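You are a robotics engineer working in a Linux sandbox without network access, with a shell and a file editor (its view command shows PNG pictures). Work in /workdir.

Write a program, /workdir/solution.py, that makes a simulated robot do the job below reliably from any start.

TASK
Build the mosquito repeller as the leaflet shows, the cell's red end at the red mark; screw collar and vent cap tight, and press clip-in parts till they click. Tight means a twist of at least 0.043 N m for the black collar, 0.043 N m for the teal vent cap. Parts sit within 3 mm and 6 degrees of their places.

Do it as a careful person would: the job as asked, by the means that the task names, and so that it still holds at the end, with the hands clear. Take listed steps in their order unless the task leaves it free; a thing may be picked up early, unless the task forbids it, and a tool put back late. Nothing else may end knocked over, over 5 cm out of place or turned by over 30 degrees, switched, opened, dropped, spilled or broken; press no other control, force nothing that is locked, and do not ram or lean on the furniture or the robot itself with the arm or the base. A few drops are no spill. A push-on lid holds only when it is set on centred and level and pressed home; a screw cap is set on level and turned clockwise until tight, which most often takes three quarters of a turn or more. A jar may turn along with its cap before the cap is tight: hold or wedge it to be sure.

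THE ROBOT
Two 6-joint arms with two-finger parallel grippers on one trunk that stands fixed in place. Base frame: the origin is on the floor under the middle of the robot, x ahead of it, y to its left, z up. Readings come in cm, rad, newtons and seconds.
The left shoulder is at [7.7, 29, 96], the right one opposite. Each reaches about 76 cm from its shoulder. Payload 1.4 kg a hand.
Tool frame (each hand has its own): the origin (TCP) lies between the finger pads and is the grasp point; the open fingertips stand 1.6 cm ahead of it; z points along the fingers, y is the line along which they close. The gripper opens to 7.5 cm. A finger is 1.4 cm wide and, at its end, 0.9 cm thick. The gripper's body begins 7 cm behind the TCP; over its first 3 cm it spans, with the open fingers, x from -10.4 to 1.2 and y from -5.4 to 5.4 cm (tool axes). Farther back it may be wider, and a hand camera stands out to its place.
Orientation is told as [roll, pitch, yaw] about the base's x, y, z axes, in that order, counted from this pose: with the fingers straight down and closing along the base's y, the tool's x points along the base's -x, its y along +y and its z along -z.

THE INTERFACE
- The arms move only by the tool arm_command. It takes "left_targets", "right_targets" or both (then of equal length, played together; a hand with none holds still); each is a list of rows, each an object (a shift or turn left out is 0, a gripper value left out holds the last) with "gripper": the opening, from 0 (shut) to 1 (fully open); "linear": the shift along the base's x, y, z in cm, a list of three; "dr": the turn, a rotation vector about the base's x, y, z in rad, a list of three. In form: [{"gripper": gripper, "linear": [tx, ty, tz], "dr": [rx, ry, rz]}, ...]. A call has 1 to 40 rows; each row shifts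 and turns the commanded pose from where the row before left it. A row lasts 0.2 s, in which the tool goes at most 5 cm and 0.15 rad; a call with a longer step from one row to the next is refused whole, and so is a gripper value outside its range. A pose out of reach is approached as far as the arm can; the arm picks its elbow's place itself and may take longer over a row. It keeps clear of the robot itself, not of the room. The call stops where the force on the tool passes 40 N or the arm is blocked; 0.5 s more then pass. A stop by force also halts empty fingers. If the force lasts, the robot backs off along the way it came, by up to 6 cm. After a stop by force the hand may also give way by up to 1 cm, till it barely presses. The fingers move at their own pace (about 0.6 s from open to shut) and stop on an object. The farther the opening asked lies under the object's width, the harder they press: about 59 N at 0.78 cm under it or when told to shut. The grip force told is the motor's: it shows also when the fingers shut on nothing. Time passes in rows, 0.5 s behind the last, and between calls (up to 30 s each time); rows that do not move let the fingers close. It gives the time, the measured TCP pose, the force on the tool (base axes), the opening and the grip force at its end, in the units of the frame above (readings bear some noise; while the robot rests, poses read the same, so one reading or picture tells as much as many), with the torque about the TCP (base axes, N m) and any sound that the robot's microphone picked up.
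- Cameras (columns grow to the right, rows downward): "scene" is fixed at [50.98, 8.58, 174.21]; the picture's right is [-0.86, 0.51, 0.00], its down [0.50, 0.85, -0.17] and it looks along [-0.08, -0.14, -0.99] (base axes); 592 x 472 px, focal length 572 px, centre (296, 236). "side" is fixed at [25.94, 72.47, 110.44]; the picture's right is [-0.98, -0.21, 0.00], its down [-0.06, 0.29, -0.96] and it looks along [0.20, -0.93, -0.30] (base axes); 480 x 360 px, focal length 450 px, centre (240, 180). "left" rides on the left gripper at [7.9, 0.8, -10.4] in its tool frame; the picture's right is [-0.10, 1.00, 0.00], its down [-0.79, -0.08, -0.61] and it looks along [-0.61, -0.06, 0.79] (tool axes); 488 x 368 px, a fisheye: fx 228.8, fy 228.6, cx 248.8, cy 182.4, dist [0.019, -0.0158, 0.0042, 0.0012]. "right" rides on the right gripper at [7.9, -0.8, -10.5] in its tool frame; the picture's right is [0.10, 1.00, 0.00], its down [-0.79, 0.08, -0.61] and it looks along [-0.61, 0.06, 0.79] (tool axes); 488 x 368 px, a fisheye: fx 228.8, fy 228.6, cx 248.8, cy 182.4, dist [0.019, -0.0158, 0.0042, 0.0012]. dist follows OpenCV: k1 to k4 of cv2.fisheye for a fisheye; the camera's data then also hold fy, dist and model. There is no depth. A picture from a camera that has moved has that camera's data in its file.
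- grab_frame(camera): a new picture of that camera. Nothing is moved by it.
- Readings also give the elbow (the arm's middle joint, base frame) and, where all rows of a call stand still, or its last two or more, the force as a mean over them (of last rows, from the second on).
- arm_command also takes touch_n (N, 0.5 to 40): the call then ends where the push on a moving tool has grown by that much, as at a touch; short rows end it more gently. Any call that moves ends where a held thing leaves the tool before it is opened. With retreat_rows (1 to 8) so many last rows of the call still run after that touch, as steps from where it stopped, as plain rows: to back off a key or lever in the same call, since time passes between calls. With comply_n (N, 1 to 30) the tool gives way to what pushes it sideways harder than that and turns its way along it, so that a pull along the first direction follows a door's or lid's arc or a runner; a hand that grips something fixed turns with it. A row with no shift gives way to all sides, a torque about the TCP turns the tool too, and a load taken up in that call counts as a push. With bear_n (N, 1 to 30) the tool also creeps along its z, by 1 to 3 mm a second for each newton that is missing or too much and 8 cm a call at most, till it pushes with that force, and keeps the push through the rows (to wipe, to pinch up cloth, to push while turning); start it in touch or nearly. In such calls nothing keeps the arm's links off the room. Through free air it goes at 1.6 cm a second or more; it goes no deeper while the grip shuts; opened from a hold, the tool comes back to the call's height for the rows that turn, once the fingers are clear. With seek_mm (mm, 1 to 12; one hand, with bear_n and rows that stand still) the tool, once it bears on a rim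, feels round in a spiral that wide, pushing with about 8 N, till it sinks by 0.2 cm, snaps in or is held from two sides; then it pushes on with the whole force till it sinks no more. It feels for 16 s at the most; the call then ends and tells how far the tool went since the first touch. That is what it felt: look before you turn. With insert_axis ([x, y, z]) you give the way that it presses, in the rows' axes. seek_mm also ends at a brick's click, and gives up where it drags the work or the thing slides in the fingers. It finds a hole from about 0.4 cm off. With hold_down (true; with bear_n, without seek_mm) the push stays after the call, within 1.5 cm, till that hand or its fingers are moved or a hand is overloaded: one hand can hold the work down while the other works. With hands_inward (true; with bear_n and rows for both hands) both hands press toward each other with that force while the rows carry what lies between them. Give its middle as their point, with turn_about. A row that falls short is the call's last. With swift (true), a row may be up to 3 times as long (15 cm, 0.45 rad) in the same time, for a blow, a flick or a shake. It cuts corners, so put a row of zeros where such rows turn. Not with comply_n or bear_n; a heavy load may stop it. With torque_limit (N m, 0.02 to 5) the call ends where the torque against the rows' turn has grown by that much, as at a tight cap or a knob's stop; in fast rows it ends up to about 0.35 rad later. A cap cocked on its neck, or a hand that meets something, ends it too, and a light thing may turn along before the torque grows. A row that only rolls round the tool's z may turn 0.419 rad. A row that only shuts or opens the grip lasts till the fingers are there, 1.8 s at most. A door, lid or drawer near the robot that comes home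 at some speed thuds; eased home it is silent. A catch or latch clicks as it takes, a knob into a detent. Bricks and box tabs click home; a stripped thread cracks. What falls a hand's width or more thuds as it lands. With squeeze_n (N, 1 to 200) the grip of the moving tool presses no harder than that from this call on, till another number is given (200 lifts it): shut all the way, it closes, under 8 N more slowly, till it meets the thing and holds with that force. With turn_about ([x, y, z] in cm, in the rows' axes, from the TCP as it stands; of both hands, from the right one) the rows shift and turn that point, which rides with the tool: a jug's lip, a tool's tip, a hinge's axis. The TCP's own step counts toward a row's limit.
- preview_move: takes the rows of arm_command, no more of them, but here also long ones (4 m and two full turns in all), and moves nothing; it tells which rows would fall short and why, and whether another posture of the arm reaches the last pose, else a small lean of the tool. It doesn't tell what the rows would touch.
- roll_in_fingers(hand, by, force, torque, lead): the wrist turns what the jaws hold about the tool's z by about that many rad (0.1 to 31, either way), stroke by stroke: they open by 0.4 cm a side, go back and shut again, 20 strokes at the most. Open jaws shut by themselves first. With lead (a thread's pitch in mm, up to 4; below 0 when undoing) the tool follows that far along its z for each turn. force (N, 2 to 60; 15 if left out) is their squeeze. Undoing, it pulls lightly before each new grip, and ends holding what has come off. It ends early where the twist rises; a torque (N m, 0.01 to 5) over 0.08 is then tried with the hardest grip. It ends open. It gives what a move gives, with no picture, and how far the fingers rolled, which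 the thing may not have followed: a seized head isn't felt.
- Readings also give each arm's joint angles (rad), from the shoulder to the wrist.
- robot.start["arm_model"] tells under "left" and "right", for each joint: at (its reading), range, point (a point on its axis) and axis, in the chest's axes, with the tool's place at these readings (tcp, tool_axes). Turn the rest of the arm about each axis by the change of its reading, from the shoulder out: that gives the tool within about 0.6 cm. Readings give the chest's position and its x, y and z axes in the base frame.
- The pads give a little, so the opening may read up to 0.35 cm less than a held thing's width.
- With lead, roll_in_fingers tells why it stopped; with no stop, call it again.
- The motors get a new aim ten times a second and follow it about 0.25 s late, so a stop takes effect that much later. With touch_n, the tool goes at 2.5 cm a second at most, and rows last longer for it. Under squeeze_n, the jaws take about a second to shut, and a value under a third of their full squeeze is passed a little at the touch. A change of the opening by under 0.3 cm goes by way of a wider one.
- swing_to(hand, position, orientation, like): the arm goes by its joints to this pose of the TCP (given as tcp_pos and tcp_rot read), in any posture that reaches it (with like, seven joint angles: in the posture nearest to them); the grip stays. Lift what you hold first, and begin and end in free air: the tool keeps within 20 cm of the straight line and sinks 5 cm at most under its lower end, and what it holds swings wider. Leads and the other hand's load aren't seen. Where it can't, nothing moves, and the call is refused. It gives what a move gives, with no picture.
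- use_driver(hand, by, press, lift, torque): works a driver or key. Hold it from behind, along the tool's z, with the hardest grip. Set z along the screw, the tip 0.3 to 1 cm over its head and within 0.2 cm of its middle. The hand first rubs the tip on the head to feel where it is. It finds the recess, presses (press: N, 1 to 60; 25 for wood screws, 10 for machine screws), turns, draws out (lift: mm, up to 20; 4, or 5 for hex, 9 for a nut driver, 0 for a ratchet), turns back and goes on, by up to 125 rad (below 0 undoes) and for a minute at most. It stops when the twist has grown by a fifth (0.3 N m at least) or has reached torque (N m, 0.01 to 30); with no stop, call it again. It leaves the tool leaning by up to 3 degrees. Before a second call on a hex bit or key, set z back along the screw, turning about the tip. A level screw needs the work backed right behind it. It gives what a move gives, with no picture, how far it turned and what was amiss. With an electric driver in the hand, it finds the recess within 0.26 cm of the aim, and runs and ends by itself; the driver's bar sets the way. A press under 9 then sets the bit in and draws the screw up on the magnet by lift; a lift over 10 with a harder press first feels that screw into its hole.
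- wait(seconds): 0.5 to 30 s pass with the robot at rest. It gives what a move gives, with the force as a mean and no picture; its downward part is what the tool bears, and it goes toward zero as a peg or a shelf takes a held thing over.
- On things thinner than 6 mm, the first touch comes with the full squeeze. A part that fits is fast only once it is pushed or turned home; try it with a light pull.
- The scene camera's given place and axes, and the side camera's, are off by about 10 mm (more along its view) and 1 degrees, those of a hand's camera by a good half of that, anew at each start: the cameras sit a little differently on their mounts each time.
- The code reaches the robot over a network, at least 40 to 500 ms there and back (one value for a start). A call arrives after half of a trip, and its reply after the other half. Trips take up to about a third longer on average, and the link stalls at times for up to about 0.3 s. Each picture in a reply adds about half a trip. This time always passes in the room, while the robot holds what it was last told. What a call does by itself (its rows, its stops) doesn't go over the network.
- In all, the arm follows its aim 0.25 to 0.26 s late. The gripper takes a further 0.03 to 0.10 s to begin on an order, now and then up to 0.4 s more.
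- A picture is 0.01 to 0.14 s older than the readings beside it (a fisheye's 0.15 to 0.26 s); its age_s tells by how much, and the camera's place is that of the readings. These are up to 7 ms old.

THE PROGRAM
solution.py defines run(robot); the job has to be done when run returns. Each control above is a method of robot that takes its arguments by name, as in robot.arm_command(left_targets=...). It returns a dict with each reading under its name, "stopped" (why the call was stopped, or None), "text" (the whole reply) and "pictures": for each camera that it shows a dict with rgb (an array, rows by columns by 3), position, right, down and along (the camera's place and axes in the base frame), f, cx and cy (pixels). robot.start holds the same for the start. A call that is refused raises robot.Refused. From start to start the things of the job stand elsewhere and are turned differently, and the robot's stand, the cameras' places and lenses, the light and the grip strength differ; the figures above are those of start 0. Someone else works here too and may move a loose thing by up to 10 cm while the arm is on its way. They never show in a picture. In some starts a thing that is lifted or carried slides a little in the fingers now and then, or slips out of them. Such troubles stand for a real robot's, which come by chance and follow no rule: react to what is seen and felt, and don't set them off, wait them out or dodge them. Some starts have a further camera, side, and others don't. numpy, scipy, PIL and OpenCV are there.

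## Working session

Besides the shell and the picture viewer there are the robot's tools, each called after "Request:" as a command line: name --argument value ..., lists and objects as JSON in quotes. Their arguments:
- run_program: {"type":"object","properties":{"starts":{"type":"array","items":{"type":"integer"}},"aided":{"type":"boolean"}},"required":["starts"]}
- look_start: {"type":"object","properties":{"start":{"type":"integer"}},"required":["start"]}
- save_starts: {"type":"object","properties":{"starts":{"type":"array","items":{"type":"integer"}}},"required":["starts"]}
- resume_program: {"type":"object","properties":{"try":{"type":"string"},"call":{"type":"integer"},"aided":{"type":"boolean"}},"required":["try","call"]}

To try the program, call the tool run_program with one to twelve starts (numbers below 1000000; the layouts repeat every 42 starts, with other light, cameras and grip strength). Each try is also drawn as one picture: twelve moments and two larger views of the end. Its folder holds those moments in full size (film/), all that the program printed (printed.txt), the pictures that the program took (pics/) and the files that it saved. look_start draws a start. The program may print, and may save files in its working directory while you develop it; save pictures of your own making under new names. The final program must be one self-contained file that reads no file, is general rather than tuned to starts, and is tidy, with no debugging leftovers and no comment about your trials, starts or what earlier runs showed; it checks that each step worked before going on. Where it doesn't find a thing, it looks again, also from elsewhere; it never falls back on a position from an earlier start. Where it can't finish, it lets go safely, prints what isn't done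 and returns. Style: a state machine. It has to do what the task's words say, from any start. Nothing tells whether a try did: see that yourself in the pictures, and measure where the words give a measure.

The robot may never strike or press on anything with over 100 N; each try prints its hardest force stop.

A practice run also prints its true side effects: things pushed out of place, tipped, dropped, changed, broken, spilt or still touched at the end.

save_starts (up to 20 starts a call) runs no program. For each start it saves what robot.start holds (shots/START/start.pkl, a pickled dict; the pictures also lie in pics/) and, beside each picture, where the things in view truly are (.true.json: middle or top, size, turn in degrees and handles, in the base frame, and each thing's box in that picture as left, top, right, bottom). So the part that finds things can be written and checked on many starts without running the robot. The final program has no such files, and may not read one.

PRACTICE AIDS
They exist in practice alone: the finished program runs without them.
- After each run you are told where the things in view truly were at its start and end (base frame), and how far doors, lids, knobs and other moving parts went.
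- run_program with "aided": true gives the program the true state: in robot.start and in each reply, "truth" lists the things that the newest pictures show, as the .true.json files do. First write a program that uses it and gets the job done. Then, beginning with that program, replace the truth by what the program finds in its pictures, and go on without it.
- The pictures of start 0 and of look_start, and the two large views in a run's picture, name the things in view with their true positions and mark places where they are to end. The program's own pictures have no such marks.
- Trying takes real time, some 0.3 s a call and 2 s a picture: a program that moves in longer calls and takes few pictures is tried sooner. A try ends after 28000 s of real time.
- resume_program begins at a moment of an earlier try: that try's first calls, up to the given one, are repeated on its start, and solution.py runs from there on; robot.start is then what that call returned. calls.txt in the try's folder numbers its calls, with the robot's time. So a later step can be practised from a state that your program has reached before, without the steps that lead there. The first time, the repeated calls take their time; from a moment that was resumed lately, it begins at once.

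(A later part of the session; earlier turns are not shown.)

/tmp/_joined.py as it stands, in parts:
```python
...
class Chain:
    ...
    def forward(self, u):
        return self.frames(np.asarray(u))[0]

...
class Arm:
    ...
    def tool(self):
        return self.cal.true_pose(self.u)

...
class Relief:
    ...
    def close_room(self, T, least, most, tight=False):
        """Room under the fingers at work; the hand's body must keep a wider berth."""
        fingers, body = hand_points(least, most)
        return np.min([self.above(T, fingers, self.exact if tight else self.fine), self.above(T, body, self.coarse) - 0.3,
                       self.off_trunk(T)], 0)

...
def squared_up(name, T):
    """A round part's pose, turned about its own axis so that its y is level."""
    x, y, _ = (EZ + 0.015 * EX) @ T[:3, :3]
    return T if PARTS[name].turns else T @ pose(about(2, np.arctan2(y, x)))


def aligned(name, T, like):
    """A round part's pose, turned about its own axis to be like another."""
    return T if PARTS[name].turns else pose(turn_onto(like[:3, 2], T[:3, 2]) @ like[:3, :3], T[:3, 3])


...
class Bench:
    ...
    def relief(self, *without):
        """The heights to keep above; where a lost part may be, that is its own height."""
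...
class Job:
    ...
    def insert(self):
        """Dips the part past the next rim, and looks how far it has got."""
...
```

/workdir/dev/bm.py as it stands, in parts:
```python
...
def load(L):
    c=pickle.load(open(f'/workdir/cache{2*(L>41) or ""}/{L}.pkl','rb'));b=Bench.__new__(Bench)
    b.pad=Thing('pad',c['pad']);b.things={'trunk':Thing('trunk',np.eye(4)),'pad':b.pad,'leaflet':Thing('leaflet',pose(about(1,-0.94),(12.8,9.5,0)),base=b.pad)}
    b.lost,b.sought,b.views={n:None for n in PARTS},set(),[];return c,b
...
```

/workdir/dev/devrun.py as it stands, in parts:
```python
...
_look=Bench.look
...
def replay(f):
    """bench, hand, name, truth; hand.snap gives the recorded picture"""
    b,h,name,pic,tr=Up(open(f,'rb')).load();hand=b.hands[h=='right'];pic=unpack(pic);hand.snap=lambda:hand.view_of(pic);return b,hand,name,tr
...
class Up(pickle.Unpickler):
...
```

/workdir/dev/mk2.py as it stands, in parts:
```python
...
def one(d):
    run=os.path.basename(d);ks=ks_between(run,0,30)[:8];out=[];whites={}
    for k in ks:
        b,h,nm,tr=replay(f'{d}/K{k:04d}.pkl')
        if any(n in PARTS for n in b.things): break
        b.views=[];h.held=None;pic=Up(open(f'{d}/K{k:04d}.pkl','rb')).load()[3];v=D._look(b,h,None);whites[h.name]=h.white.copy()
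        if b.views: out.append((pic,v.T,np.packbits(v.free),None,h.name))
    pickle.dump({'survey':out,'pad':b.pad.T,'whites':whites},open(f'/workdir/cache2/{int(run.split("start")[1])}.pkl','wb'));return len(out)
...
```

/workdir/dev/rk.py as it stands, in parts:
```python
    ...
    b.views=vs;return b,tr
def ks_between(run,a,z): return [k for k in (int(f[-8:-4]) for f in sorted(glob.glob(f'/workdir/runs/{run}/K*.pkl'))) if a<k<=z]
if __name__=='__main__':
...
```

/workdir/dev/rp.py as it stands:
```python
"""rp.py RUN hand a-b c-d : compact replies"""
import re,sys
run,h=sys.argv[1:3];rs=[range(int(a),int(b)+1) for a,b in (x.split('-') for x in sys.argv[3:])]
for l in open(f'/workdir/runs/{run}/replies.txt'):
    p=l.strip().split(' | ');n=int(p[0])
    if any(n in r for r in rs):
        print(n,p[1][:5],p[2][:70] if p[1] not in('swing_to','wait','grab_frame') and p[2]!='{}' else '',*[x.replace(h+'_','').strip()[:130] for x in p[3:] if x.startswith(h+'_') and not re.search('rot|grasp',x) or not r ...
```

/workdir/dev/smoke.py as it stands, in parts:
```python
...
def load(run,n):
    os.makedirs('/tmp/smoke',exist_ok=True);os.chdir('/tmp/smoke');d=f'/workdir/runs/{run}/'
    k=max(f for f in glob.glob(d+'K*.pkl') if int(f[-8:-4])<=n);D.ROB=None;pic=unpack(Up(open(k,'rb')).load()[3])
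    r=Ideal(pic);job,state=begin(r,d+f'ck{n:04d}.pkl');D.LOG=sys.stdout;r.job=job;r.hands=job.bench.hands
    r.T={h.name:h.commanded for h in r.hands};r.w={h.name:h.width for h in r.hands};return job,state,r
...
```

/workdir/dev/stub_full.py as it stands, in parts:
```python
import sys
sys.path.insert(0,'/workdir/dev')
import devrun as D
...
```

View /workdir/v/a.png

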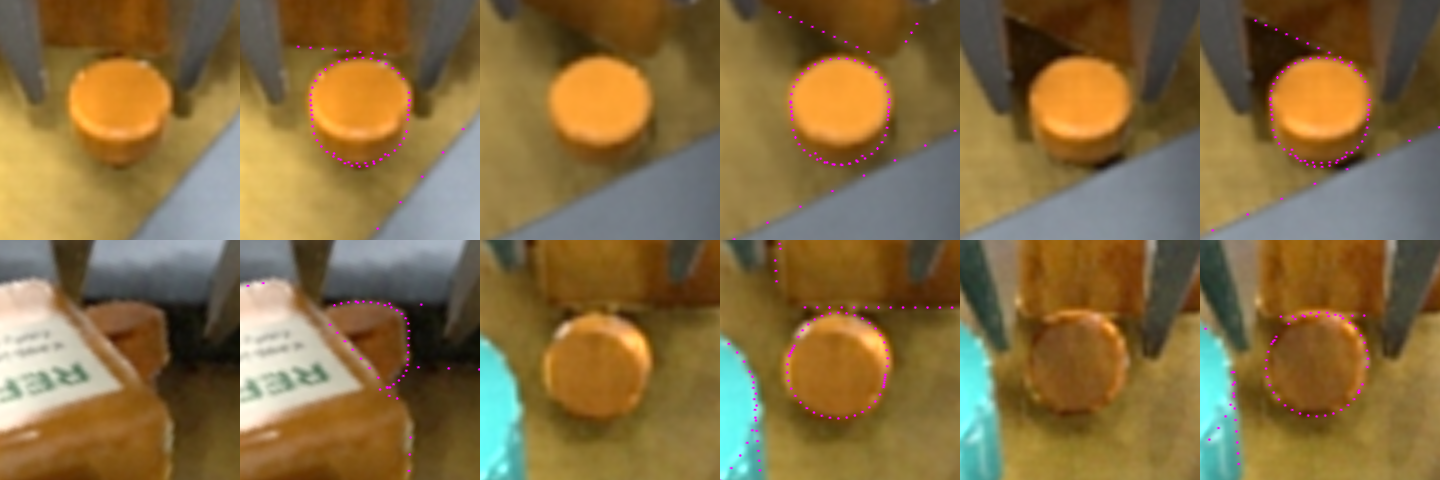

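```bash
cd /workdir; export OMP_NUM_THREADS=1; cat > dev/_t.py <<'E'
import sys;sys.path.insert(0,'/workdir/dev')
from devrun import *
import devrun
R='/workdir/runs/045_start877/'
for n,k in ((294,301),(317,324),(340,None),(420,426)):
    job,state,_,tr=Up(open(R+f'ck{n:04d}.pkl','rb')).load();b=job.bench;leg=job.leg
    T=squared_up('button',b.things['button'].T)@leg.grip;rel=b.relief('button')
    print(n,'tool',T[:3,3],'x',T[:3,0],'y',T[:3,1],'room',[rel.close_room(T,1.72,1.72+g,t).round(2) for g,t in ((1.6,0),(.7,0),(.5,1))])
    for m in ('button','refill'): print('  ',m,b.things[m].middle-b.pad.middle,np.array(tr[m]['centre'])-tr['pad']['centre'],b.things[m].T[:3,2],tr[m]['size'],tr[m]['tilt'],tr[m]['yaw'])
    if k:
        B,h,name,tr=replay(R+f'K{k:04d}.pkl');print('  before look',h.tool[:3,3],h.width,B.things['button'].middle);devrun._look(B,h,name)
        T=aligned('button',B.things['button'].T,squared_up('button',b.things['button'].T))@leg.grip;rel=B.relief('button')
        print('  after',h.tool[:3,3],h.tool[:3,3]-h.chain.forward(h.u)[:3,3],B.things['button'].middle,B.things['refill'].middle-B.pad.middle,[rel.close_room(T,1.72,1.72+g,t).round(2) for g,t in ((1.6,0),(.7,0),(.5,1))])
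E
python3 dev/_t.py; grep -n '"refill"' -A3 src/c_shapes.py; grep -n "def hulls" -B2 -A12 src/c_shapes.py; grep -n "hulls" src/c_shapes.py
```

```text
294 tool [40.83 -2.65 77.67] x [-0.71 -0.7  -0.09] y [-0.7   0.71 -0.  ] room [np.float64(-0.37), np.float64(-0.37), np.float64(0.27)]
   button [-4.29 16.23  0.1 ] [-4.3 16.2  0.1] [-0.  0.  1.] [1.8, 1.8, 1.6] 0 -168.0
   refill [-1.91 19.84  0.79] [-2.  19.8  0.8] [-0.53  0.85 -0.01] [3.6, 3.0, 5.4] 90 32.0
  before look [40.81 -2.55 78.3 ] 2.26 [40.72 -2.75 75.8 ]
  after [40.87 -2.42 78.29] [ 1.56 -0.31 -0.44] [40.75 -2.73 75.8 ] [-1.95 19.85  0.79] [np.float64(-0.38), np.float64(-0.38), np.float64(0.26)]
317 tool [41.04 -3.2  77.65] x [-0.37 -0.92 -0.09] y [-0.93  0.38  0.  ] room [np.float64(-0.4), np.float64(-0.4), np.float64(0.24)]
   button [-3.91 15.92  0.1 ] [-3.9 15.9  0.1] [ 0. -0.  1.] [1.8, 1.8, 1.6] 0 -171.0
   refill [-2.14 20.1   0.79] [-2.2 19.9  0.8] [-0.54  0.84 -0.01] [3.6, 3.0, 5.4] 90 32.0
  before look [40.96 -3.   78.34] 2.22 [41.09 -3.05 75.8 ]
  after [40.97 -2.94 78.28] [ 1.54 -0.33 -0.5 ] [41.04 -3.02 75.8 ] [-2.18 20.06  0.79] [np.float64(-0.4), np.float64(-1.05), np.float64(0.24)]
340 tool [40.99 -3.33 77.63] x [-0.38 -0.91 -0.17] y [-0.92  0.38  0.  ] room [np.float64(-0.95), np.float64(-0.95), np.float64(0.34)]
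   button [-3.91 15.92  0.1 ] [-3.9 15.9  0.1] [0. 0. 1.] [1.8, 1.8, 1.6] 0 -171.0
   refill [-2.32 19.86  0.79] [-2.4 19.7  0.8] [-0.49  0.87 -0.01] [3.6, 3.0, 5.4] 90 29.0
420 tool [37.97 -1.34 77.42] x [-0.85 -0.39 -0.36] y [-0.42  0.91  0.01] room [np.float64(-1.69), np.float64(-1.69), np.float64(0.17)]
   button [-6.27 18.02  0.16] [-6.3 17.9  0.1] [-0.83 -0.39  0.4 ] [1.8, 1.8, 1.6] 63 -48.0
   refill [-2.42 19.92  0.8 ] [-2.4 19.8  0.8] [-0.47  0.88 -0.01] [3.6, 3.0, 5.4] 90 29.0
  before look [37.87 -1.26 78.19] 2.26 [38.72 -0.98 75.86]
  after [37.9  -1.37 78.12] [ 1.74 -3.61 -1.25] [38.62 -1.08 75.86] [-2.53 19.87  0.8 ] [np.float64(-1.76), np.float64(-1.01), np.float64(0.11)]
172:    "refill": Shape(AMBER, 0.25).box((-1.8, -1.5, 0), (1.8, 1.5, 4.26), 0.46).drum(0.9, 4.2, 5.4).hole(0.567, 5.4)
173-    .patch((0, -1.5, 2.75), (1.2, 0, 0), (0, 0, 0.95), colour=WHITE).patch((0, 1.5, 2.75), (-1.2, 0, 0), (0, 0, 0.95), colour=WHITE),
174-    "holder": plug_shape(WHITE, 0.83, 0.54, 0.6, 1.4).hole(0.335, 1.4).hole(0.335, 0, up=-1),
175-    "collar": Shape(BLACK, 0.2).drum(1.29, 0, 2.2).hole(0.48, 2.2, kind=MARK).hole(1.0, 0, up=-1, kind=MARK),
16:        self.solids, self.hulls = [], []
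40:        self.hulls.append(hull)
41:        self.corners = np.vstack(self.hulls)
```

```bash
cd /workdir; sed -n '/^PICK #733/,$p' runs/045_start847/log.txt | cut -c1-200 | grep -v "^  rub"; echo; sed -n '/^PICK #741/,$p' runs/045_start848/log.txt | cut -c1-200; echo; python3 dev/rp.py 045_start877 right 862-866 | cut -c1-160; grep -h -A2 "twists" runs/045_*/log.txt | grep -E "twists|seen" | cut -c1-160 | awk '{ if ($1=="twists") {n=NF; print $(n-4),$(n-3),$(n-2),$(n-1),$n} }' | column -c 200
```

```text
PICK #733 shell left final tilt=0 0.89
PRESS #774 [0.1 -0.4 0.0] r1.2/1.0 err [-0.1 -0.2 -0.8] t1 -3.60 -0.04 z2.5-10.0 t1 y-180
   !!  heard: snap
RELEASE #776 [-0.1 -0.1 -1.5] r1.2/1.0 err [-0.3 -0.5 -1.3] t1 -3.60 -0.04 z2.4-9.8 t0 y-180
PICK #797 ring left final tilt=0 1.41
PRESS #838 [0.7 -1.3 2.6] r1.0/0.7 err [0.6 0.2 1.8] t2 -3.50 -0.04 z8.9-11.2 t1 y-180
   !!  heard: snap, pop
RELEASE #840 [0.8 -1.5 1.5] r1.0/0.7 err [0.8 -1.0 1.8] t2 -3.60 -0.04 z8.8-11.0 t1 y-180
PRESS_HOME #843
   !!  heard: snap
PICK #862 cap left final tilt=20 3.61
   !!  heard: pop
SCREW #889 [-0.6 -0.5 4.5] r1.0/1.0 err [-0.3 -0.4 -0.0] t0 -3.60 -0.14 z9.7-12.1 t1 y-155
   !!  heard: snap
   !!  heard: pop
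  twists 1.5:0.04 0.3:0.06 1.6:0.07 1.5:0.06 0.9:0.05 1.6:0.03 1.5:-0.03 0.4:0.11 0.4:STOP 0.1:STOP
RELEASE #921 [-0.9 1.3 1.2] r1.0/1.0 err [-0.5 -1.2 -0.4] t0 -3.70 -0.04 z9.3-11.8 t1 y28
PRESS_HOME #924
PRESS_HOME #940
PRESS_HOME #952
PRESS_HOME #965
PRESS_HOME #978
PRESS_HOME #995
PRESS_HOME #1008
PRESS_HOME #1020
  seen cap 2 1.05 rise 0.20 -3.63 -1.44 z9.0-12.5 t9 y29
a clip has not been heard to click
FINISH #1039

PICK #741 cap left final tilt=0 0.31
   !!  heard: pop
SCREW #765 [-0.4 1.0 5.1] r0.7/1.0 err [2.0 -0.3 0.3] t1 -3.67 -0.06 z9.7-12.1 t1 y77
the vent cap is not between the fingers
  twists 1.4:0.08 0.5:0.09
RECOVER #777
RELEASE #777 [-12.9 -4.1 4.2] r0.7/1.0 err [12.8 1.4 0.4] t0 -3.69 0.03 z9.6-12.0 t1 y-36
PRESS_HOME #780
   !!  heard: snap
  seen cap 2 0.88 rise 0.01 -3.57 -0.04 z9.6-12.0 t0 y-36
the vent cap is not home yet
GRIP_AGAIN #794
   !!  heard: pop
SCREW #806 [0.0 0.0 0.0] r0.6/0.0 err [0.3 1.4 -3.4] t0 -3.69 -0.03 z9.6-12.0 t0 y-37
  twists 1.4:0.10 1.4:0.10 1.3:0.08 1.1:0.05 1.2:0.06 0.4:0.06 0.4:0.18 0.1:STOP
RELEASE #842 [-6.7 0.4 0.0] r0.6/0.0 err [-5.9 0.6 -0.4] t1 -3.64 0.19 z9.2-11.8 t1 y-102
PRESS_HOME #845
   !!  heard: snap
   !!  heard: pop
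PRESS_HOME #860
PRESS_HOME #874
PRESS_HOME #887
PRESS_HOME #903
   !!  heard: snap
  seen cap 2 1.04 rise -0.09 -3.59 -0.01 z9.2-11.6 t0 y-103
FINISH #918

862 arm_c  tcp_pos: [36.78, -30.83, 78.38] ft_force: [0.7, -0.2, 2.1] ft_torque: [-0.07, -0.02, -0.02] gripper_width: 3.07
863 arm_c  tcp_pos: [36.79, -30.78, 78.4] ft_force: [3.4, -2.6, 2.5] ft_torque: [-0.07, -0.01, -0.02] gripper_width: 3.07
864 arm_c  tcp_pos: [36.76, -30.73, 78.38] ft_force: [-4.0, 1.9, 1.9] ft_torque: [-0.01, -0.04, -0.04] gripper_width: 3.07
865 arm_c  tcp_pos: [36.79, -30.73, 78.4] ft_force: [4.4, -3.9, 2.9] ft_torque: [-0.15, 0.02, -0.02] gripper_width: 3.07
866 arm_c {'squeeze_n': 40} tcp_pos: [37.07, -30.67, 78.4] ft_force: [2.3, -1.8, 2.2] mean force: [3.76, -2.4, 2.16] ft_torque: [-0.1, -0.07, 0.0] gripper_widthbash: column: command not found
awk: cmd. line:1: (FILENAME=- FNR=3) fatal: attempt to access field -1
```

View /workdir/runs/045_start847/film.png

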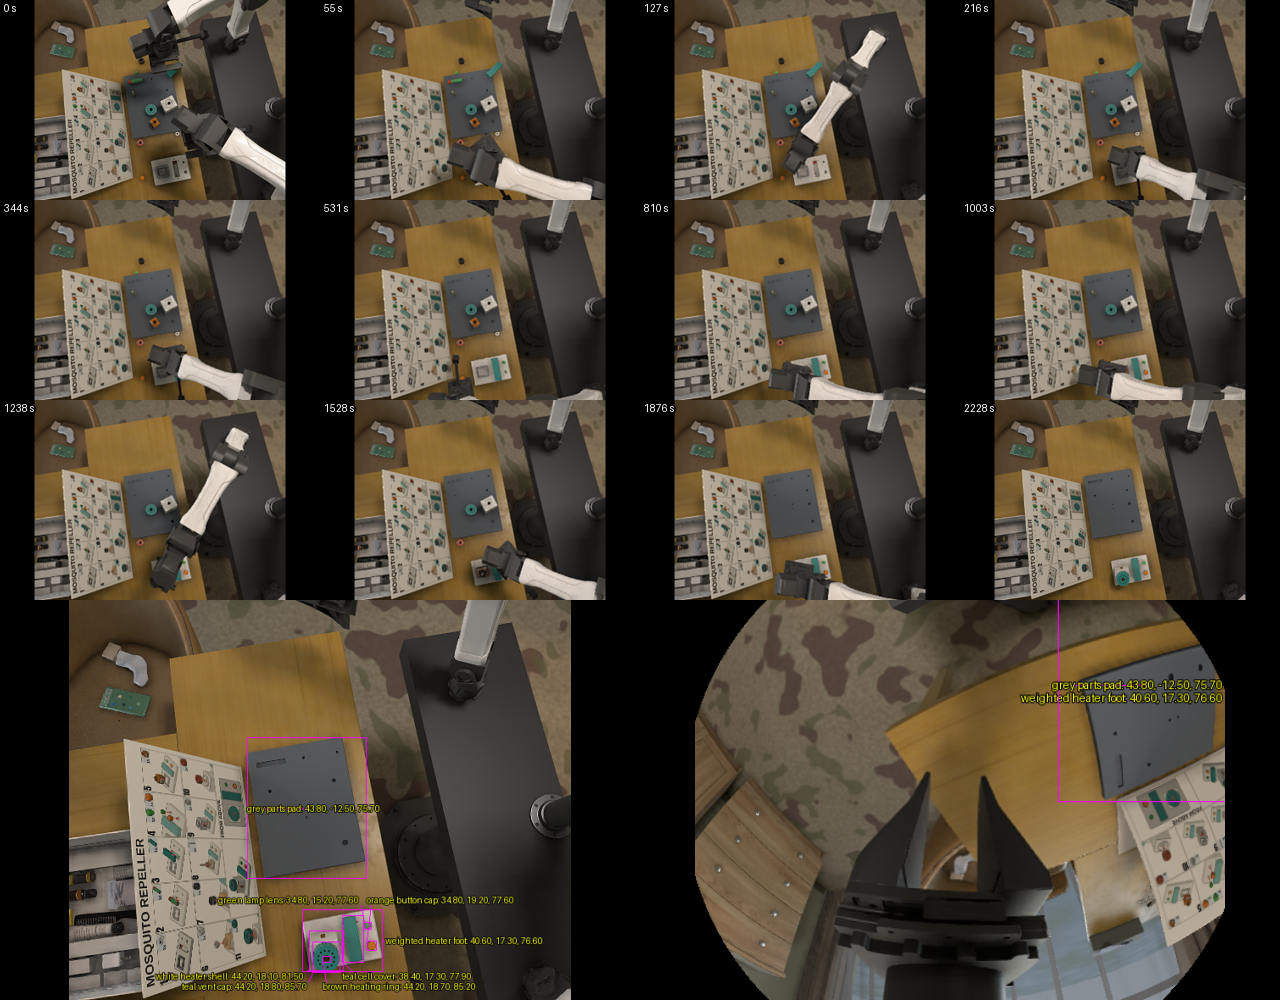

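```bash
cd /workdir; export OMP_NUM_THREADS=1; cat > dev/_t.py <<'E'
import sys;sys.path.insert(0,'/workdir/dev')
from devrun import *
import devrun
for run,a,b in (('045_start847',884,1000),('045_start848',760,918)):
    for f in sorted(glob.glob(f'/workdir/runs/{run}/K*.pkl')):
        n=int(f[-8:-4])
        if a<=n<=b:
            B,h,name,tr=replay(f);F=tr['foot'];o=[]
            for m in ('shell','cap'):
                d=(np.array(tr[m]['centre'])-F['centre']);o+=[m,d,tr[m]['tilt'],tr[m]['yaw']]
            e=B.things['foot'].middle-B.pad.middle-np.array(F['centre'])+tr['pad']['centre']
            print(n,name,*o,'foot',F['centre'],F['yaw'],'err',e)
E
python3 dev/_t.py; python3 dev/rp.py 045_start847 left 915-940 | sed 's/ft_//g; s/gripper_//' | cut -c1-150;  python3 dev/rp.py 045_start848 left 845-859 | sed 's/ft_//g; s/gripper_//' | cut -c1-150
```

```text
885 shell shell [3.6 0.1 4.5] 0 1.0 cap [3.7 0.1 9.8] 1 26.0 foot [40.6, 17.2, 76.6] -179.0 err [0.03 0.22 0.07]
889 shell shell [3.6 0.1 4.5] 1 2.0 cap [3.6 0.2 9.3] 1 26.0 foot [40.6, 17.2, 76.6] -179.0 err [0.03 0.24 0.07]
927 shell shell [3.6 0.1 4.6] 0 0.0 cap [3.6 0.1 9. ] 0 -150.0 foot [40.6, 17.2, 76.6] -179.0 err [0.02 0.23 0.08]
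943 button shell [3.6 0.1 4.6] 0 1.0 cap [3.6 0.1 9. ] 0 -149.0 foot [40.6, 17.2, 76.6] -179.0 err [0.03 0.02 0.08]
956 lens shell [3.6 0.1 4.6] 0 1.0 cap [3.6 0.1 9. ] 0 -150.0 foot [40.6, 17.2, 76.6] -179.0 err [0.11 0.08 0.08]
969 cover shell [3.6 0.1 4.6] 0 1.0 cap [3.6 0.1 9. ] 0 -150.0 foot [40.6, 17.2, 76.6] -179.0 err [0.11 0.13 0.08]
982 shell shell [4.  0.8 5.1] 10 5.0 cap [4.4 1.5 9.3] 10 -146.0 foot [40.6, 17.3, 76.6] -179.0 err [ 0.03 -0.01  0.08]
998 button shell [3.6 0.8 4.9] 9 2.0 cap [3.6 1.5 9.1] 9 -149.0 foot [40.6, 17.3, 76.6] -179.0 err [ 0.04 -0.02  0.08]
765 shell shell [-0.7 -3.6  4.5] 1 -102.0 cap [-0.7 -3.6  9.3] 1 155.0 foot [41.7, 28.5, 76.6] 78.0 err [0.15 0.05 0.08]
783 shell shell [-0.7 -3.6  4.5] 0 -103.0 cap [-0.7 -3.6  9.2] 0 42.0 foot [41.7, 28.5, 76.6] 78.0 err [0.15 0.06 0.08]
791 cap shell [-0.7 -3.5  4.5] 0 -103.0 cap [-0.7 -3.5  9.2] 0 42.0 foot [41.7, 28.5, 76.6] 78.0 err [ 0.23 -0.13  0.09]
794 cap shell [-0.7 -3.5  4.5] 0 -103.0 cap [-0.7 -3.5  9.2] 0 42.0 foot [41.7, 28.5, 76.6] 78.0 err [ 0.14 -0.01  0.09]
797 cap shell [-0.7 -3.5  4.5] 0 -103.0 cap [-0.7 -3.5  9.2] 0 42.0 foot [41.7, 28.5, 76.6] 78.0 err [ 0.28 -0.07  0.09]
800 cap shell [-0.7 -3.5  4.5] 0 -103.0 cap [-0.7 -3.5  9.2] 0 42.0 foot [41.7, 28.5, 76.6] 78.0 err [ 0.11 -0.1   0.1 ]
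848 shell shell [-0.8 -3.5  4.6] 0 -103.0 cap [-0.8 -3.5  8.9] 0 -25.0 foot [41.8, 28.4, 76.6] 77.0 err [-0.01 -0.02  0.1 ]
863 button shell [-0.8 -3.5  4.5] 0 -103.0 cap [-0.8 -3.5  8.8] 0 -25.0 foot [41.8, 28.4, 76.6] 77.0 err [-0.03  0.03  0.1 ]
877 lens shell [-0.8 -3.5  4.5] 0 -103.0 cap [-0.8 -3.5  8.8] 0 -25.0 foot [41.8, 28.4, 76.6] 77.0 err [0.01 0.07 0.1 ]
890 cover shell [-0.8 -3.5  4.5] 0 -103.0 cap [-0.8 -3.5  8.8] 0 -25.0 foot [41.8, 28.4, 76.6] 77.0 err [-0.    0.09  0.1 ]
907 shell shell [-0.8 -3.5  4.6] 0 -103.0 cap [-0.8 -3.5  8.9] 0 -26.0 foot [41.8, 28.3, 76.6] 77.0 err [-0.01  0.2   0.1 ]
915 cap shell [-0.8 -3.5  4.5] 0 -103.0 cap [-0.8 -3.5  8.8] 0 -26.0 foot [41.8, 28.3, 76.6] 77.0 err [0.03 0.02 0.1 ]
918 cap shell [-0.8 -3.5  4.5] 0 -103.0 cap [-0.8 -3.5  8.8] 0 -26.0 foot [41.8, 28.3, 76.6] 77.0 err [0.09 0.06 0.1 ]
915 arm_c  tcp_pos: [44.57, 17.87, 86.07] force: [0.7, -1.1, 0.1] torque: [0.02, -0.01, 0.02] width: 4.87
916 arm_c  tcp_pos: [44.57, 17.85, 86.08] force: [-0.6, 0.6, -0.8] mean force: [-0.87, -0.25, -0.75] torque: [-0.02, -0.02, 0.02] width: 5.77
917 arm_c  tcp_pos: [44.08, 17.95, 86.32] force: [3.0, -0.5, -0.6] torque: [-0.01, 0.07, -0.04] width: 5.77
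918 arm_c  tcp_pos: [44.0, 17.79, 86.28] force: [-3.3, 1.3, -1.0] torque: [0.01, -0.07, 0.0] width: 5.77
919 arm_c {'squeeze_n': np.float64(4.46609027621828)} tcp_pos: [44.01, 17.8, 86.3] force: [0.0, -0.2, 0.3] mean force: [-1.84, 0.33, -0.14] torque: [-
920 arm_c {'torque_limit': 0.0645} tcp_pos: [44.12, 17.73, 86.3] force: [0.9, 0.1, 0.0] torque: [-0.01, 0.04, 0.0] width: 4.76 stopped in row 4 (left 
921 swing  tcp_pos: [44.11, 17.69, 86.31] force: [0.4, 0.3, 0.7] torque: [0.01, -0.05, -0.01] width: 4.76
922 arm_c  tcp_pos: [44.11, 17.68, 86.31] force: [-0.8, -0.8, -0.1] torque: [-0.01, 0.03, 0.03] width: 4.76
923 arm_c  tcp_pos: [44.1, 17.68, 86.28] force: [0.3, 0.2, -1.4] mean force: [-0.31, -0.01, -0.78] torque: [0.0, 0.01, 0.0] width: 7.25
924 arm_c  tcp_pos: [44.29, 17.68, 90.04] force: [2.2, -0.5, -0.9] torque: [-0.04, -0.04, 0.02] width: 7.25
925 arm_c  tcp_pos: [44.13, 17.61, 90.04] force: [-2.6, -0.3, -0.2] torque: [-0.01, -0.02, -0.03] width: 5.47
926 wait  tcp_pos: [44.14, 17.6, 90.04] force: [-2.3, -0.4, -0.6] mean force: [-2.23, 0.23, -0.62] torque: [-0.04, 0.0, -0.05] width: 5.47
927 grab_  taken
928 arm_c  tcp_pos: [44.22, 17.36, 88.1] force: [0.6, 0.7, 6.6] torque: [-0.08, -0.14, 0.07] width: 5.44
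929 arm_c  tcp_pos: [44.47, 17.21, 88.13] force: [-2.6, 0.1, 4.2] torque: [-0.06, -0.14, 0.03] width: 5.47
930 arm_c  tcp_pos: [44.71, 17.16, 88.11] force: [-3.9, 1.0, 2.9] torque: [-0.07, -0.16, -0.01] width: 5.47
931 arm_c  tcp_pos: [44.44, 17.18, 88.06] force: [-0.7, 0.8, 2.6] torque: [-0.11, -0.08, -0.01] width: 5.47
932 arm_c  tcp_pos: [44.46, 17.22, 88.04] force: [-3.1, 0.6, 4.5] torque: [-0.03, -0.15, 0.0] width: 5.47
933 arm_c  tcp_pos: [44.48, 17.23, 88.06] force: [-6.9, 2.0, 2.4] torque: [-0.06, -0.11, 0.04] width: 5.47
934 arm_c  tcp_pos: [44.48, 17.16, 88.02] force: [-5.7, 2.3, 5.0] torque: [-0.09, -0.15, 0.04] width: 5.42
935 arm_c  tcp_pos: [44.48, 17.24, 87.93] force: [-2.8, 0.6, 10.6] mean force: [-2.89, 0.65, 9.95] torque: [-0.11, -0.21, 0.02] width: 5.44
936 arm_c  tcp_pos: [44.46, 17.26, 87.84] force: [-3.2, 1.2, 16.2] mean force: [-2.68, 0.93, 16.35] torque: [-0.24, -0.31, 0.05] width: 5.44
937 arm_c  tcp_pos: [44.49, 17.25, 87.74] force: [-2.8, 0.7, 23.1] mean force: [-2.94, 1.23, 22.82] torque: [-0.37, -0.47, 0.12] width: 5.45
938 arm_c  tcp_pos: [44.3, 17.26, 87.14] force: [-2.0, 1.3, 28.1] mean force: [-3.12, 0.93, 28.14] torque: [-0.45, -0.66, 0.07] width: 5.45
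939 arm_c  tcp_pos: [44.63, 17.01, 88.03] force: [-3.8, 0.6, 2.0] torque: [-0.07, -0.15, 0.02] width: 5.44
940 arm_c  tcp_pos: [44.76, 16.96, 90.08] force: [5.2, -1.4, 0.6] torque: [-0.01, 0.03, 0.05] width: 5.44
845 arm_c  tcp_pos: [40.08, 24.39, 89.6] force: [0.5, -0.3, -1.8] torque: [-0.03, -0.02, 0.0] width: 7.28
846 arm_c  tcp_pos: [41.31, 24.97, 90.04] force: [-0.4, 0.7, 0.6] torque: [-0.04, 0.01, -0.04] width: 5.43
847 wait  tcp_pos: [41.31, 24.97, 90.04] force: [-0.3, 0.7, 0.2] mean force: [-0.41, 0.09, -0.37] torque: [-0.03, 0.0, -0.07] width: 5.43
848 grab_  taken
849 arm_c  tcp_pos: [41.02, 24.89, 88.08] force: [4.4, 0.4, 9.0] torque: [-0.12, 0.01, 0.06] width: 5.37
850 arm_c  tcp_pos: [41.39, 24.56, 88.09] force: [-2.9, 0.2, 4.9] torque: [-0.13, -0.07, 0.03] width: 5.37
851 arm_c  tcp_pos: [41.54, 24.61, 88.08] force: [-6.6, 0.2, 3.4] torque: [-0.12, -0.11, 0.02] width: 5.37
852 arm_c  tcp_pos: [41.59, 24.67, 88.07] force: [-5.8, 0.2, 5.1] torque: [-0.11, -0.13, 0.03] width: 5.37
853 arm_c  tcp_pos: [41.5, 24.71, 88.08] force: [-1.2, 0.2, 4.8] torque: [-0.11, 0.03, 0.0] width: 5.4
854 arm_c  tcp_pos: [41.61, 24.79, 88.07] force: [-3.9, 0.5, 5.3] torque: [-0.11, -0.1, 0.04] width: 5.39
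855 arm_c  tcp_pos: [41.58, 24.77, 88.03] force: [-4.8, 1.3, 7.3] torque: [-0.08, -0.13, -0.02] width: 5.39
856 arm_c  tcp_pos: [41.52, 24.84, 87.95] force: [1.3, 0.9, 13.2] mean force: [1.53, 0.34, 12.52] torque: [-0.18, -0.16, 0.0] width: 5.39
857 arm_c  tcp_pos: [41.54, 24.91, 87.85] force: [-1.3, 0.7, 16.5] mean force: [-1.34, 0.26, 16.22] torque: [-0.22, -0.24, -0.03] width: 5.42
858 arm_c  tcp_pos: [41.06, 25.28, 85.63] force: [0.7, -1.3, 14.7] mean force: [1.67, -1.61, 14.0] torque: [0.33, 0.16, 0.04] width: 5.48 heard: snap
859 arm_c  tcp_pos: [41.1, 25.22, 85.84] force: [0.5, -2.2, 1.5] torque: [0.31, 0.13, 0.03] width: 5.48
```

```bash
cd /workdir; python3 dev/rp.py 045_start848 left 766-778 | sed 's/ft_//g; s/gripper_//' | cut -c1-190; grep -E "^(76[6-9]|77[0-7]) " runs/045_start848/nudges.txt; python3 dev/rp.py 045_start877 right 866-866 919-919 968-968 | grep -o "gripper_width.*"; ls runs/045_start877/L08[56]* runs/045_start877/L09[16]*
```

```text
766 arm_c {'squeeze_n': np.float64(4.46609027621828)} tcp_pos: [40.92, 24.57, 86.94] force: [2.7, 0.8, 0.3] mean force: [1.39, 0.68, -0.09] torque: [-0.05, 0.06, -0.05] width: 4.88
767 arm_c {'torque_limit': 0.0645} tcp_pos: [40.44, 25.11, 86.87] force: [3.1, -0.1, 0.5] torque: [0.01, 0.02, 0.08] width: 4.88
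768 arm_c {'torque_limit': 0.0645} tcp_pos: [40.63, 25.56, 86.88] force: [4.0, -1.4, 1.0] torque: [-0.04, -0.04, 0.09] width: 4.88
769 arm_c  tcp_pos: [40.57, 25.44, 86.85] force: [-0.9, 1.3, -1.3] torque: [0.02, -0.02, -0.09] width: 4.88
770 arm_c  tcp_pos: [40.55, 25.44, 86.85] force: [-2.0, 1.2, -0.8] mean force: [-2.21, 1.35, -0.74] torque: [0.02, 0.02, -0.03] width: 5.76
771 arm_c  tcp_pos: [41.71, 25.0, 86.66] force: [0.2, -0.3, -0.9] torque: [-0.01, 0.02, -0.03] width: 5.76
772 arm_c  tcp_pos: [41.76, 24.85, 86.88] force: [-1.5, 0.7, -1.2] torque: [-0.01, -0.02, -0.03] width: 5.76
773 arm_c  tcp_pos: [41.75, 24.67, 86.89] force: [0.4, 1.0, -0.6] torque: [-0.03, -0.02, -0.02] width: 5.76
774 arm_c  tcp_pos: [41.73, 24.5, 86.93] force: [-1.7, 2.0, -1.0] torque: [0.0, -0.01, -0.04] width: 5.76
775 arm_c  tcp_pos: [41.71, 24.34, 86.95] force: [-1.2, 0.5, -1.7] torque: [0.02, -0.01, -0.07] width: 5.76
776 arm_c  tcp_pos: [41.71, 24.13, 86.96] force: [-1.8, 1.3, -1.1] torque: [-0.02, -0.02, -0.01] width: 5.76
777 arm_c {'squeeze_n': np.float64(4.46609027621828)} tcp_pos: [41.74, 24.1, 86.97] force: [-1.1, 0.8, -0.7] mean force: [-1.41, 0.87, -0.85] torque: [-0.02, -0.01, -0.04] width: 4.57
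778 arm_c  tcp_pos: [41.72, 24.08, 86.95] force: [-3.7, 1.1, -0.2] torque: [-0.04, -0.09, -0.02] width: 4.57
772 l 0 -0.0 -13.1 -0.0 -0.0 -0.0 -0.0 -4.5 -6.6 -0.0 -0.4 0.6 -0.3 1.0 1.0 -1.0 1.0 1.0 1.0
773 l 1 -0.0 -7.4 -0.0 -0.0 -0.0 -0.0 -5.2 0.0 -0.7 -0.1 0.5 0.0 -0.1 -1.0 -1.0 0.9 1.0 0.9
774 l 1 -0.0 -7.8 -0.0 -0.0 -0.0 -0.0 -4.9 -0.7 -0.5 0.6 0.1 -0.7 -1.0 -1.0 -1.0 0.8 1.0 0.9
775 l 1 -0.0 -7.9 -0.0 -0.0 -0.0 -0.0 -4.3 -0.6 -0.3 1.0 -0.1 0.9 -1.0 -1.0 -1.0 1.0 1.0 0.8
776 l 1 -0.0 -8.0 -0.0 -0.0 -0.0 -0.0 -5.8 -0.4 0.2 -1.7 0.2 0.4 -1.0 -1.0 -1.0 1.0 1.0 1.0
gripper_width: 0.01
gripper_width: 0.0
gripper_width: 0.0
runs/045_start877/L0857_wick.png
runs/045_start877/L0860_wick.png
runs/045_start877/L0910_wick.png
runs/045_start877/L0913_wick.png
runs/045_start877/L0962_wick.png
```

```bash
cd /workdir; export OMP_NUM_THREADS=1; cat > dev/_t.py <<'E'
import sys;sys.path.insert(0,'/workdir/dev')
from devrun import *
import devrun
for f in sorted(glob.glob('/workdir/runs/045_start848/ck*.pkl')):
    n=int(f[-8:-4])
    if 700<n<860:
        job,state,_,tr=Up(open(f,'rb')).load();h=job.bench.hands[0];print(n,state,np.array(h.reading).round(3).tolist(),h.trim.mean(0)*1000,(h.trim[1]-h.trim[0])*500,(h.aim-h.u)*1000)
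E
python3 dev/_t.py; sed -n '765,772p' runs/045_start848/calls.txt | cut -c1-300; grep -E "^(768|771) " runs/045_start848/replies.txt | cut -c1-900; python3 - <<'E'
import cv2,numpy as np
fs=['0857','0860','0910','0913']
ims=[cv2.imread(f'/workdir/runs/045_start877/L{f}_wick.png') for f in fs]
cv2.imwrite('/workdir/v/a.png',np.vstack([np.hstack(ims[:2]),np.hstack(ims[2:])]))
E
```

```text
705 approach [0.855, 0.827, 0.0, 1.347, 0.967, 1.576, -1.368] [ 0.21 -3.72  4.   -1.47  1.18 -0.61] [1.92 0.28 0.   2.53 2.62 2.21] [ -1.22 -24.47   8.08  -3.37   1.28  -0.1 ]
708 align [0.068, 0.464, 0.0, 1.562, 1.096, 1.583, 0.766] [ 0.21 -4.    4.   -1.47  1.18 -0.61] [1.92 0.   0.   2.53 2.62 2.21] [  5.51 -10.79  17.2  -14.07 -14.93   5.77]
713 insert [0.051, 0.48, 0.0, 1.599, 1.059, 1.569, 0.85] [ 0.3  -3.89  4.   -1.47  0.59 -1.69] [2.01 0.11 0.   2.53 2.3  1.88] [ 3.51 -6.87  1.78 -2.46 -2.17 -5.08]
717 align [0.052, 0.511, 0.0, 1.597, 1.059, 1.571, 0.85] [ 0.3  -3.89  4.   -1.47  0.59 -1.69] [2.01 0.11 0.   2.53 2.3  1.88] [ 1.26 -5.76  3.59 -2.06  0.41 -1.04]
721 insert [0.056, 0.522, 0.0, 1.593, 1.051, 1.569, 0.831] [ 0.3  -3.89  4.   -1.47  0.59 -1.69] [2.01 0.11 0.   2.53 2.3  1.88] [ 1.75 -6.75  2.14 -3.65 -1.33 -2.57]
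723 release [0.058, 0.545, 0.0, 1.585, 1.051, 1.566, 0.833] [ 0.3  -3.89  4.   -1.47  0.59 -1.69] [2.01 0.11 0.   2.53 2.3  1.88] [ 0.63 -5.06  2.9  -1.5   1.33 -1.86]
726 press_home [0.059, 0.525, 0.0, 1.529, 1.121, 1.566, 0.833] [ 0.3  -3.89  4.   -1.61  0.59 -1.69] [2.01 0.11 0.   2.39 2.3  1.88] [  1.66 -15.37   2.73   1.38   0.89  -1.28]
735 locate [0.077, 0.508, 0.0, 1.593, 1.038, 1.592, 0.717] [ 0.68 -4.    3.91 -1.09 -0.07 -2.5 ] [ 2.39  0.   -0.09  2.76  1.64  1.5 ] [  4.46 -18.27  -1.75   7.16  -0.31  -2.57]
741 pick [0.66, 0.869, 0.0, 1.077, 0.939, 1.737, 0.745] [ 0.84 -4.    4.   -1.16 -0.44 -2.46] [2.55 0.   0.   2.84 1.27 1.54] [  5.46 -30.11  29.91 -16.44  -0.19   1.35]
750 approach [0.716, 1.004, 0.0, 1.023, 1.098, 1.562, -1.553] [ 1.25 -4.    4.   -2.96 -0.3  -2.  ] [2.14 0.   0.   1.04 1.25 1.09] [  1.44 -37.38  33.16 -14.4    0.49  -1.51]
753 align [0.159, 0.503, 0.0, 1.527, 1.082, 1.571, -0.019] [ 1.25 -4.    4.   -2.54 -0.3  -2.  ] [2.14 0.   0.   0.61 1.25 1.09] [ 6.19 -6.46  9.85 -2.69 -5.26 -0.42]
761 insert [0.159, 0.513, 0.0, 1.592, 1.004, 1.585, -0.003] [ 1.56 -4.    4.   -2.05 -0.12 -2.68] [2.44 0.   0.   1.94 1.45 0.41] [ 2.23 -6.41  0.74 -0.26 -0.56 -5.31]
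765 screw [0.159, 0.532, 0.0, 1.59, 1.005, 1.581, -0.003] [ 1.56 -4.    4.   -2.05 -0.12 -2.68] [2.44 0.   0.   1.94 1.45 0.41] [ 1.8  -5.24  2.74 -2.91 -0.05 -2.84]
777 release [0.056, 0.342, 0.0, 1.868, 0.92, 1.581, 1.955] [ 2.16 -4.    4.   -1.83 -0.2  -3.28] [ 1.84  0.    0.    1.72  1.54 -0.19] [  8.95 -15.03   1.69  -0.4   -0.51  -6.37]
780 press_home [0.063, 0.319, 0.0, 1.812, 0.998, 1.583, 1.957] [ 2.16 -4.    4.   -2.2  -0.2  -3.28] [ 1.84  0.    0.    1.36  1.54 -0.19] [  8.65 -16.39   3.86  -1.47  -1.64  -4.97]
788 check [0.077, 0.499, 0.0, 1.529, 1.124, 1.58, 0.714] [ 2.16 -4.    4.   -2.39 -0.65 -4.  ] [1.84 0.   0.   1.61 1.62 0.  ] [  8.29 -17.84  -2.94   6.19  -3.55  -4.88]
794 grip_again [0.176, 0.321, 0.0, 1.663, 0.995, 1.819, 1.148] [ 2.76 -4.    4.   -2.39 -1.47 -4.  ] [1.24 0.   0.   1.61 1.54 0.  ] [ 14.69 -22.78  18.59 -12.4   -2.13  -7.47]
806 screw [0.199, 0.513, 0.0, 1.628, 0.969, 1.593, -0.248] [ 2.76 -3.97  3.96 -1.3  -1.95 -4.  ] [ 1.24  0.03 -0.04  1.91  2.04  0.  ] [ 9.52 -7.25  1.62  4.65 -8.18 -8.74]
842 release [0.271, 0.389, 0.0, 1.815, 0.892, 1.548, -1.129] [ 3.36 -3.97  3.99  1.4  -1.18 -4.  ] [0.64 0.03 0.01 2.29 2.8  0.  ] [-1.   -0.08  0.32  0.09  1.05 -8.37]
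845 press_home [0.267, 0.344, 0.0, 1.751, 1.002, 1.546, -1.129] [ 3.36 -3.37  3.39  1.55 -1.18 -4.  ] [ 0.64 -0.57  0.61  2.45  2.8   0.  ] [  2.19  -6.69 -13.88   7.23  -0.59  -3.25]
765 1537.5 s grab_frame
766 1539.8 s arm_command
767 1545.8 s arm_command
768 1547.6 s arm_command
769 1548.5 s arm_command
770 1549.5 s arm_command
771 1557.8 s arm_command
772 1560.0 s arm_command
768 | arm_command | {'torque_limit': 0.0645} | clock: 1547.6 | left_tcp_pos: [40.63, 25.56, 86.88] | left_tcp_rot: [0.018, -0.016, -2.155] | left_ft_force: [4.0, -1.4, 1.0] | left_ft_torque: [-0.04, -0.04, 0.09] | left_gripper_width: 4.88 | left_grasp_force: 8.5 | right_tcp_pos: [28.79, -43.94, 96.66] | right_tcp_rot: [0.004, -0.005, -0.553] | right_ft_force: [0.2, -0.2, -0.3] | right_ft_torque: [-0.01, 0.0, -0.01] | right_gripper_width: 3.64 | right_grasp_force: 0.0 | left joints allow a turn about the tool's z of: [0.0, -4.189]
771 | arm_command | {} | clock: 1557.8 | left_tcp_pos: [41.71, 25.0, 86.66] | left_tcp_rot: [-0.003, -0.009, 1.923] | left_ft_force: [0.2, -0.3, -0.9] | left_ft_torque: [-0.01, 0.02, -0.03] | left_gripper_width: 5.76 | left_grasp_force: 0.1 | right_tcp_pos: [28.79, -43.94, 96.67] | right_tcp_rot: [0.004, -0.005, -0.553] | right_ft_force: [0.6, -0.7, 0.7] | right_ft_torque: [0.04, 0.0, -0.04] | right_gripper_width: 3.64 | right_grasp_force: 0.1 | left joints allow a turn about the tool's z of: [4.189, 0.0]
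```

View /workdir/v/a.png

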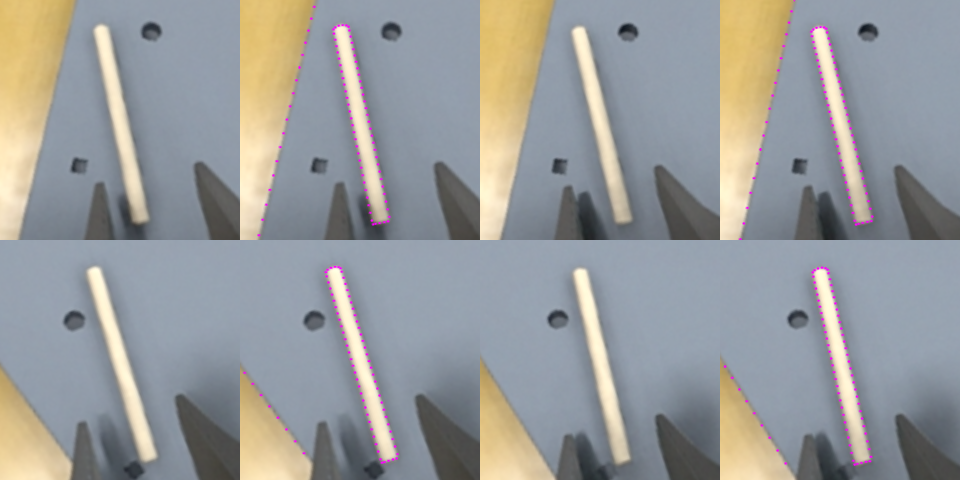

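```bash
cd /workdir; export OMP_NUM_THREADS=1; cat > dev/_t.py <<'E'
import sys,glob,numpy as np
for d in sorted(glob.glob('/workdir/runs/045_*')):
    o=[]
    for l in open(d+'/nudges.txt'):
        p=l.split();v=np.array(p[3:15],float)
        bad=(v[:6]==0)&(np.abs(v[6:])>2.5)
        if p[2]=='1' and bad.any(): o.append(p[0]+p[1]+':'+','.join('%d%+.0f'%(k,v[6+k]) for k in np.flatnonzero(bad)))
    print(d[-3:],len(o),*o[:14])
E
python3 dev/_t.py; cat > dev/_t2.py <<'E'
import sys;sys.path.insert(0,'/workdir/dev')
from devrun import *
for s in (846,848,858,875,872):
  o=[]
  for f in sorted(glob.glob(f'/workdir/runs/045_start{s}/ck*.pkl'))[::14]:
    job,state,n,tr=Up(open(f,'rb')).load();h=job.bench.hands[0];o.append('%d:'%n+','.join('%.0f'%x for x in h.trim.mean(0)*1000))
  print(s,*o)
E
python3 dev/_t2.py; grep -h -o "| [a-z ]*\(short\|falls\|limit\|clear\|posture\|longer\)[^|]*" runs/045_*/replies.txt | sed 's/[-0-9.]\+/N/g' | sort | uniq -c | sort -rn | head
```

```text
846 18 40r:0-3 66l:2-5 134r:2+7 135r:2+5 153r:2+5 154r:2+14 189r:1-3,2+5 190r:2-3 208r:2+10 210r:2+8 304l:2-8 353l:0+3 354l:2-11 416l:2+10
847 32 117r:0+3 303l:0+4 377l:0+3 494l:0+3 574r:2+6 581r:2+4 597r:2+6 603r:2+6 618r:2+17 619r:1-5,2+21 624r:2+32 625r:2+36 626r:2+29,3-9 631r:2+21
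848 50 95l:2-3 96l:2-8 217l:0+3 218l:2-7 263r:0+3 274r:0+4 294l:2-6 295l:2-6 329l:0+4 331l:0+4 380l:2-4 389l:2-3 391l:2-4 416l:0+3
855 30 59r:2-3 60r:2-4 61r:2-6 87l:2+8 313l:0+4 338l:0+3 360l:0+3 400l:0+3 490l:0+4 583l:2-3 584l:2-5 585l:2-14 586l:2-5 641l:2-12
858 7 97l:2-8 183l:0-3 568r:2-3 570r:2-3 573r:2-19 728l:0+3 810l:0+3
864 13 175r:0+3 210l:0+3 211l:2+5 306l:2+3 341l:2+3 342l:2+7 405l:2+3 406l:2+3 407l:2+14 409l:2+10 616l:0-3 708l:2+7 814l:0+3
865 59 79r:2+6 103l:2-8 104l:2-4 107l:2-9 204l:2-5 206l:2-9 207l:2-15 208l:2-9 422l:2+5 423l:2-4 471l:0+3 502l:2-3 503l:2-5 505l:2+5
867 32 37l:2+5 62r:0+3 171l:2+7 236l:2-3 269r:2+3 270r:2-4 271r:1+3,2-6 332l:2-9 334l:2-11 335l:2-6 336l:2-6 405l:2-9 416l:0-3 475l:2-6
869 58 75r:3+3 77r:2-4,3+3 78r:2-4,3+4 126r:2-17,3+11 197r:2-5,3+4 198r:2-7,3+3 200r:2-5 207r:2-16 211r:2-5 212r:2-5 214r:2-5 232r:2-23 233r:1-3,2-19 234r:2-24
872 22 60r:2-9 172l:0-3 224l:0+3,2+3 316l:2-11 317l:2-5 318l:1-3,2-5 319l:2-9 320l:2-14 378r:0-3 427l:2+4 465r:2+13 701r:0-3,2-6 726l:0+4 775r:2+7
875 25 136r:2-17 138r:2-7 184r:2+10 402r:2-5 404r:2-6 411r:0-4 528r:0-3 529r:2-3 540r:1-3,2+6 541r:2-18 542r:2-42 543r:2+14 544r:2-26 549r:2-31
877 33 237r:0-3 302l:0+3 350l:2+3 508l:2+4 556l:2+5 605r:2+4 708l:2-3 808r:0+3 829r:0+3 830r:0+3 865r:2+3 882r:0+3 893r:0+6 894r:0+3
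846 0:0,0,0,0,0,0 106:-0,-0,0,-1,-1,-1 185:-0,0,0,-2,-1,-0 266:1,4,-1,-1,-1,-2 366:1,4,-1,-1,1,-2 502:2,0,-1,-0,-1,-2 592:1,1,0,-1,0,-0 661:1,2,-2,2,-0,0
848 0:0,0,0,0,0,0 120:1,-2,3,-3,1,1 233:1,-3,3,-2,1,-0 337:2,-4,4,-4,0,-1 434:-1,-3,4,-4,1,2 513:-2,-0,3,-1,1,2 621:-1,-1,4,-2,1,1 708:0,-4,4,-1,1,-1 788:2,-4,4,-2,-1,-4
858 0:0,0,0,0,0,0 122:1,-1,1,-1,1,-2 216:1,1,1,-1,2,-2 305:2,-0,1,-2,1,-3 372:2,1,2,-2,1,-2 475:2,1,2,-1,0,-3 578:2,0,1,-1,-0,-2 658:2,-2,3,-1,-0,-1 746:3,-2,4,-0,-0,-0
875 0:0,0,0,0,0,0 111:-1,0,-0,0,-1,1 190:-1,1,-1,0,-1,1 264:-1,1,-1,0,-1,1 368:-0,2,-2,2,-0,2 456:-0,3,-4,3,0,1 565:0,2,-3,2,0,1 667:1,2,-3,2,-0,1 764:0,4,-4,3,-1,-0
872 0:0,0,0,0,0,0 124:2,-1,1,0,-1,-2 226:2,-1,1,2,-1,-1 325:2,-4,2,-2,-2,-1 432:2,-2,3,2,0,-2 510:2,-2,2,2,-1,-2 647:2,-1,3,-1,-1,0 739:2,-2,3,-0,0,1 828:1,-3,2,1,-0,2 944:1,-1,1,-1,0,1
```

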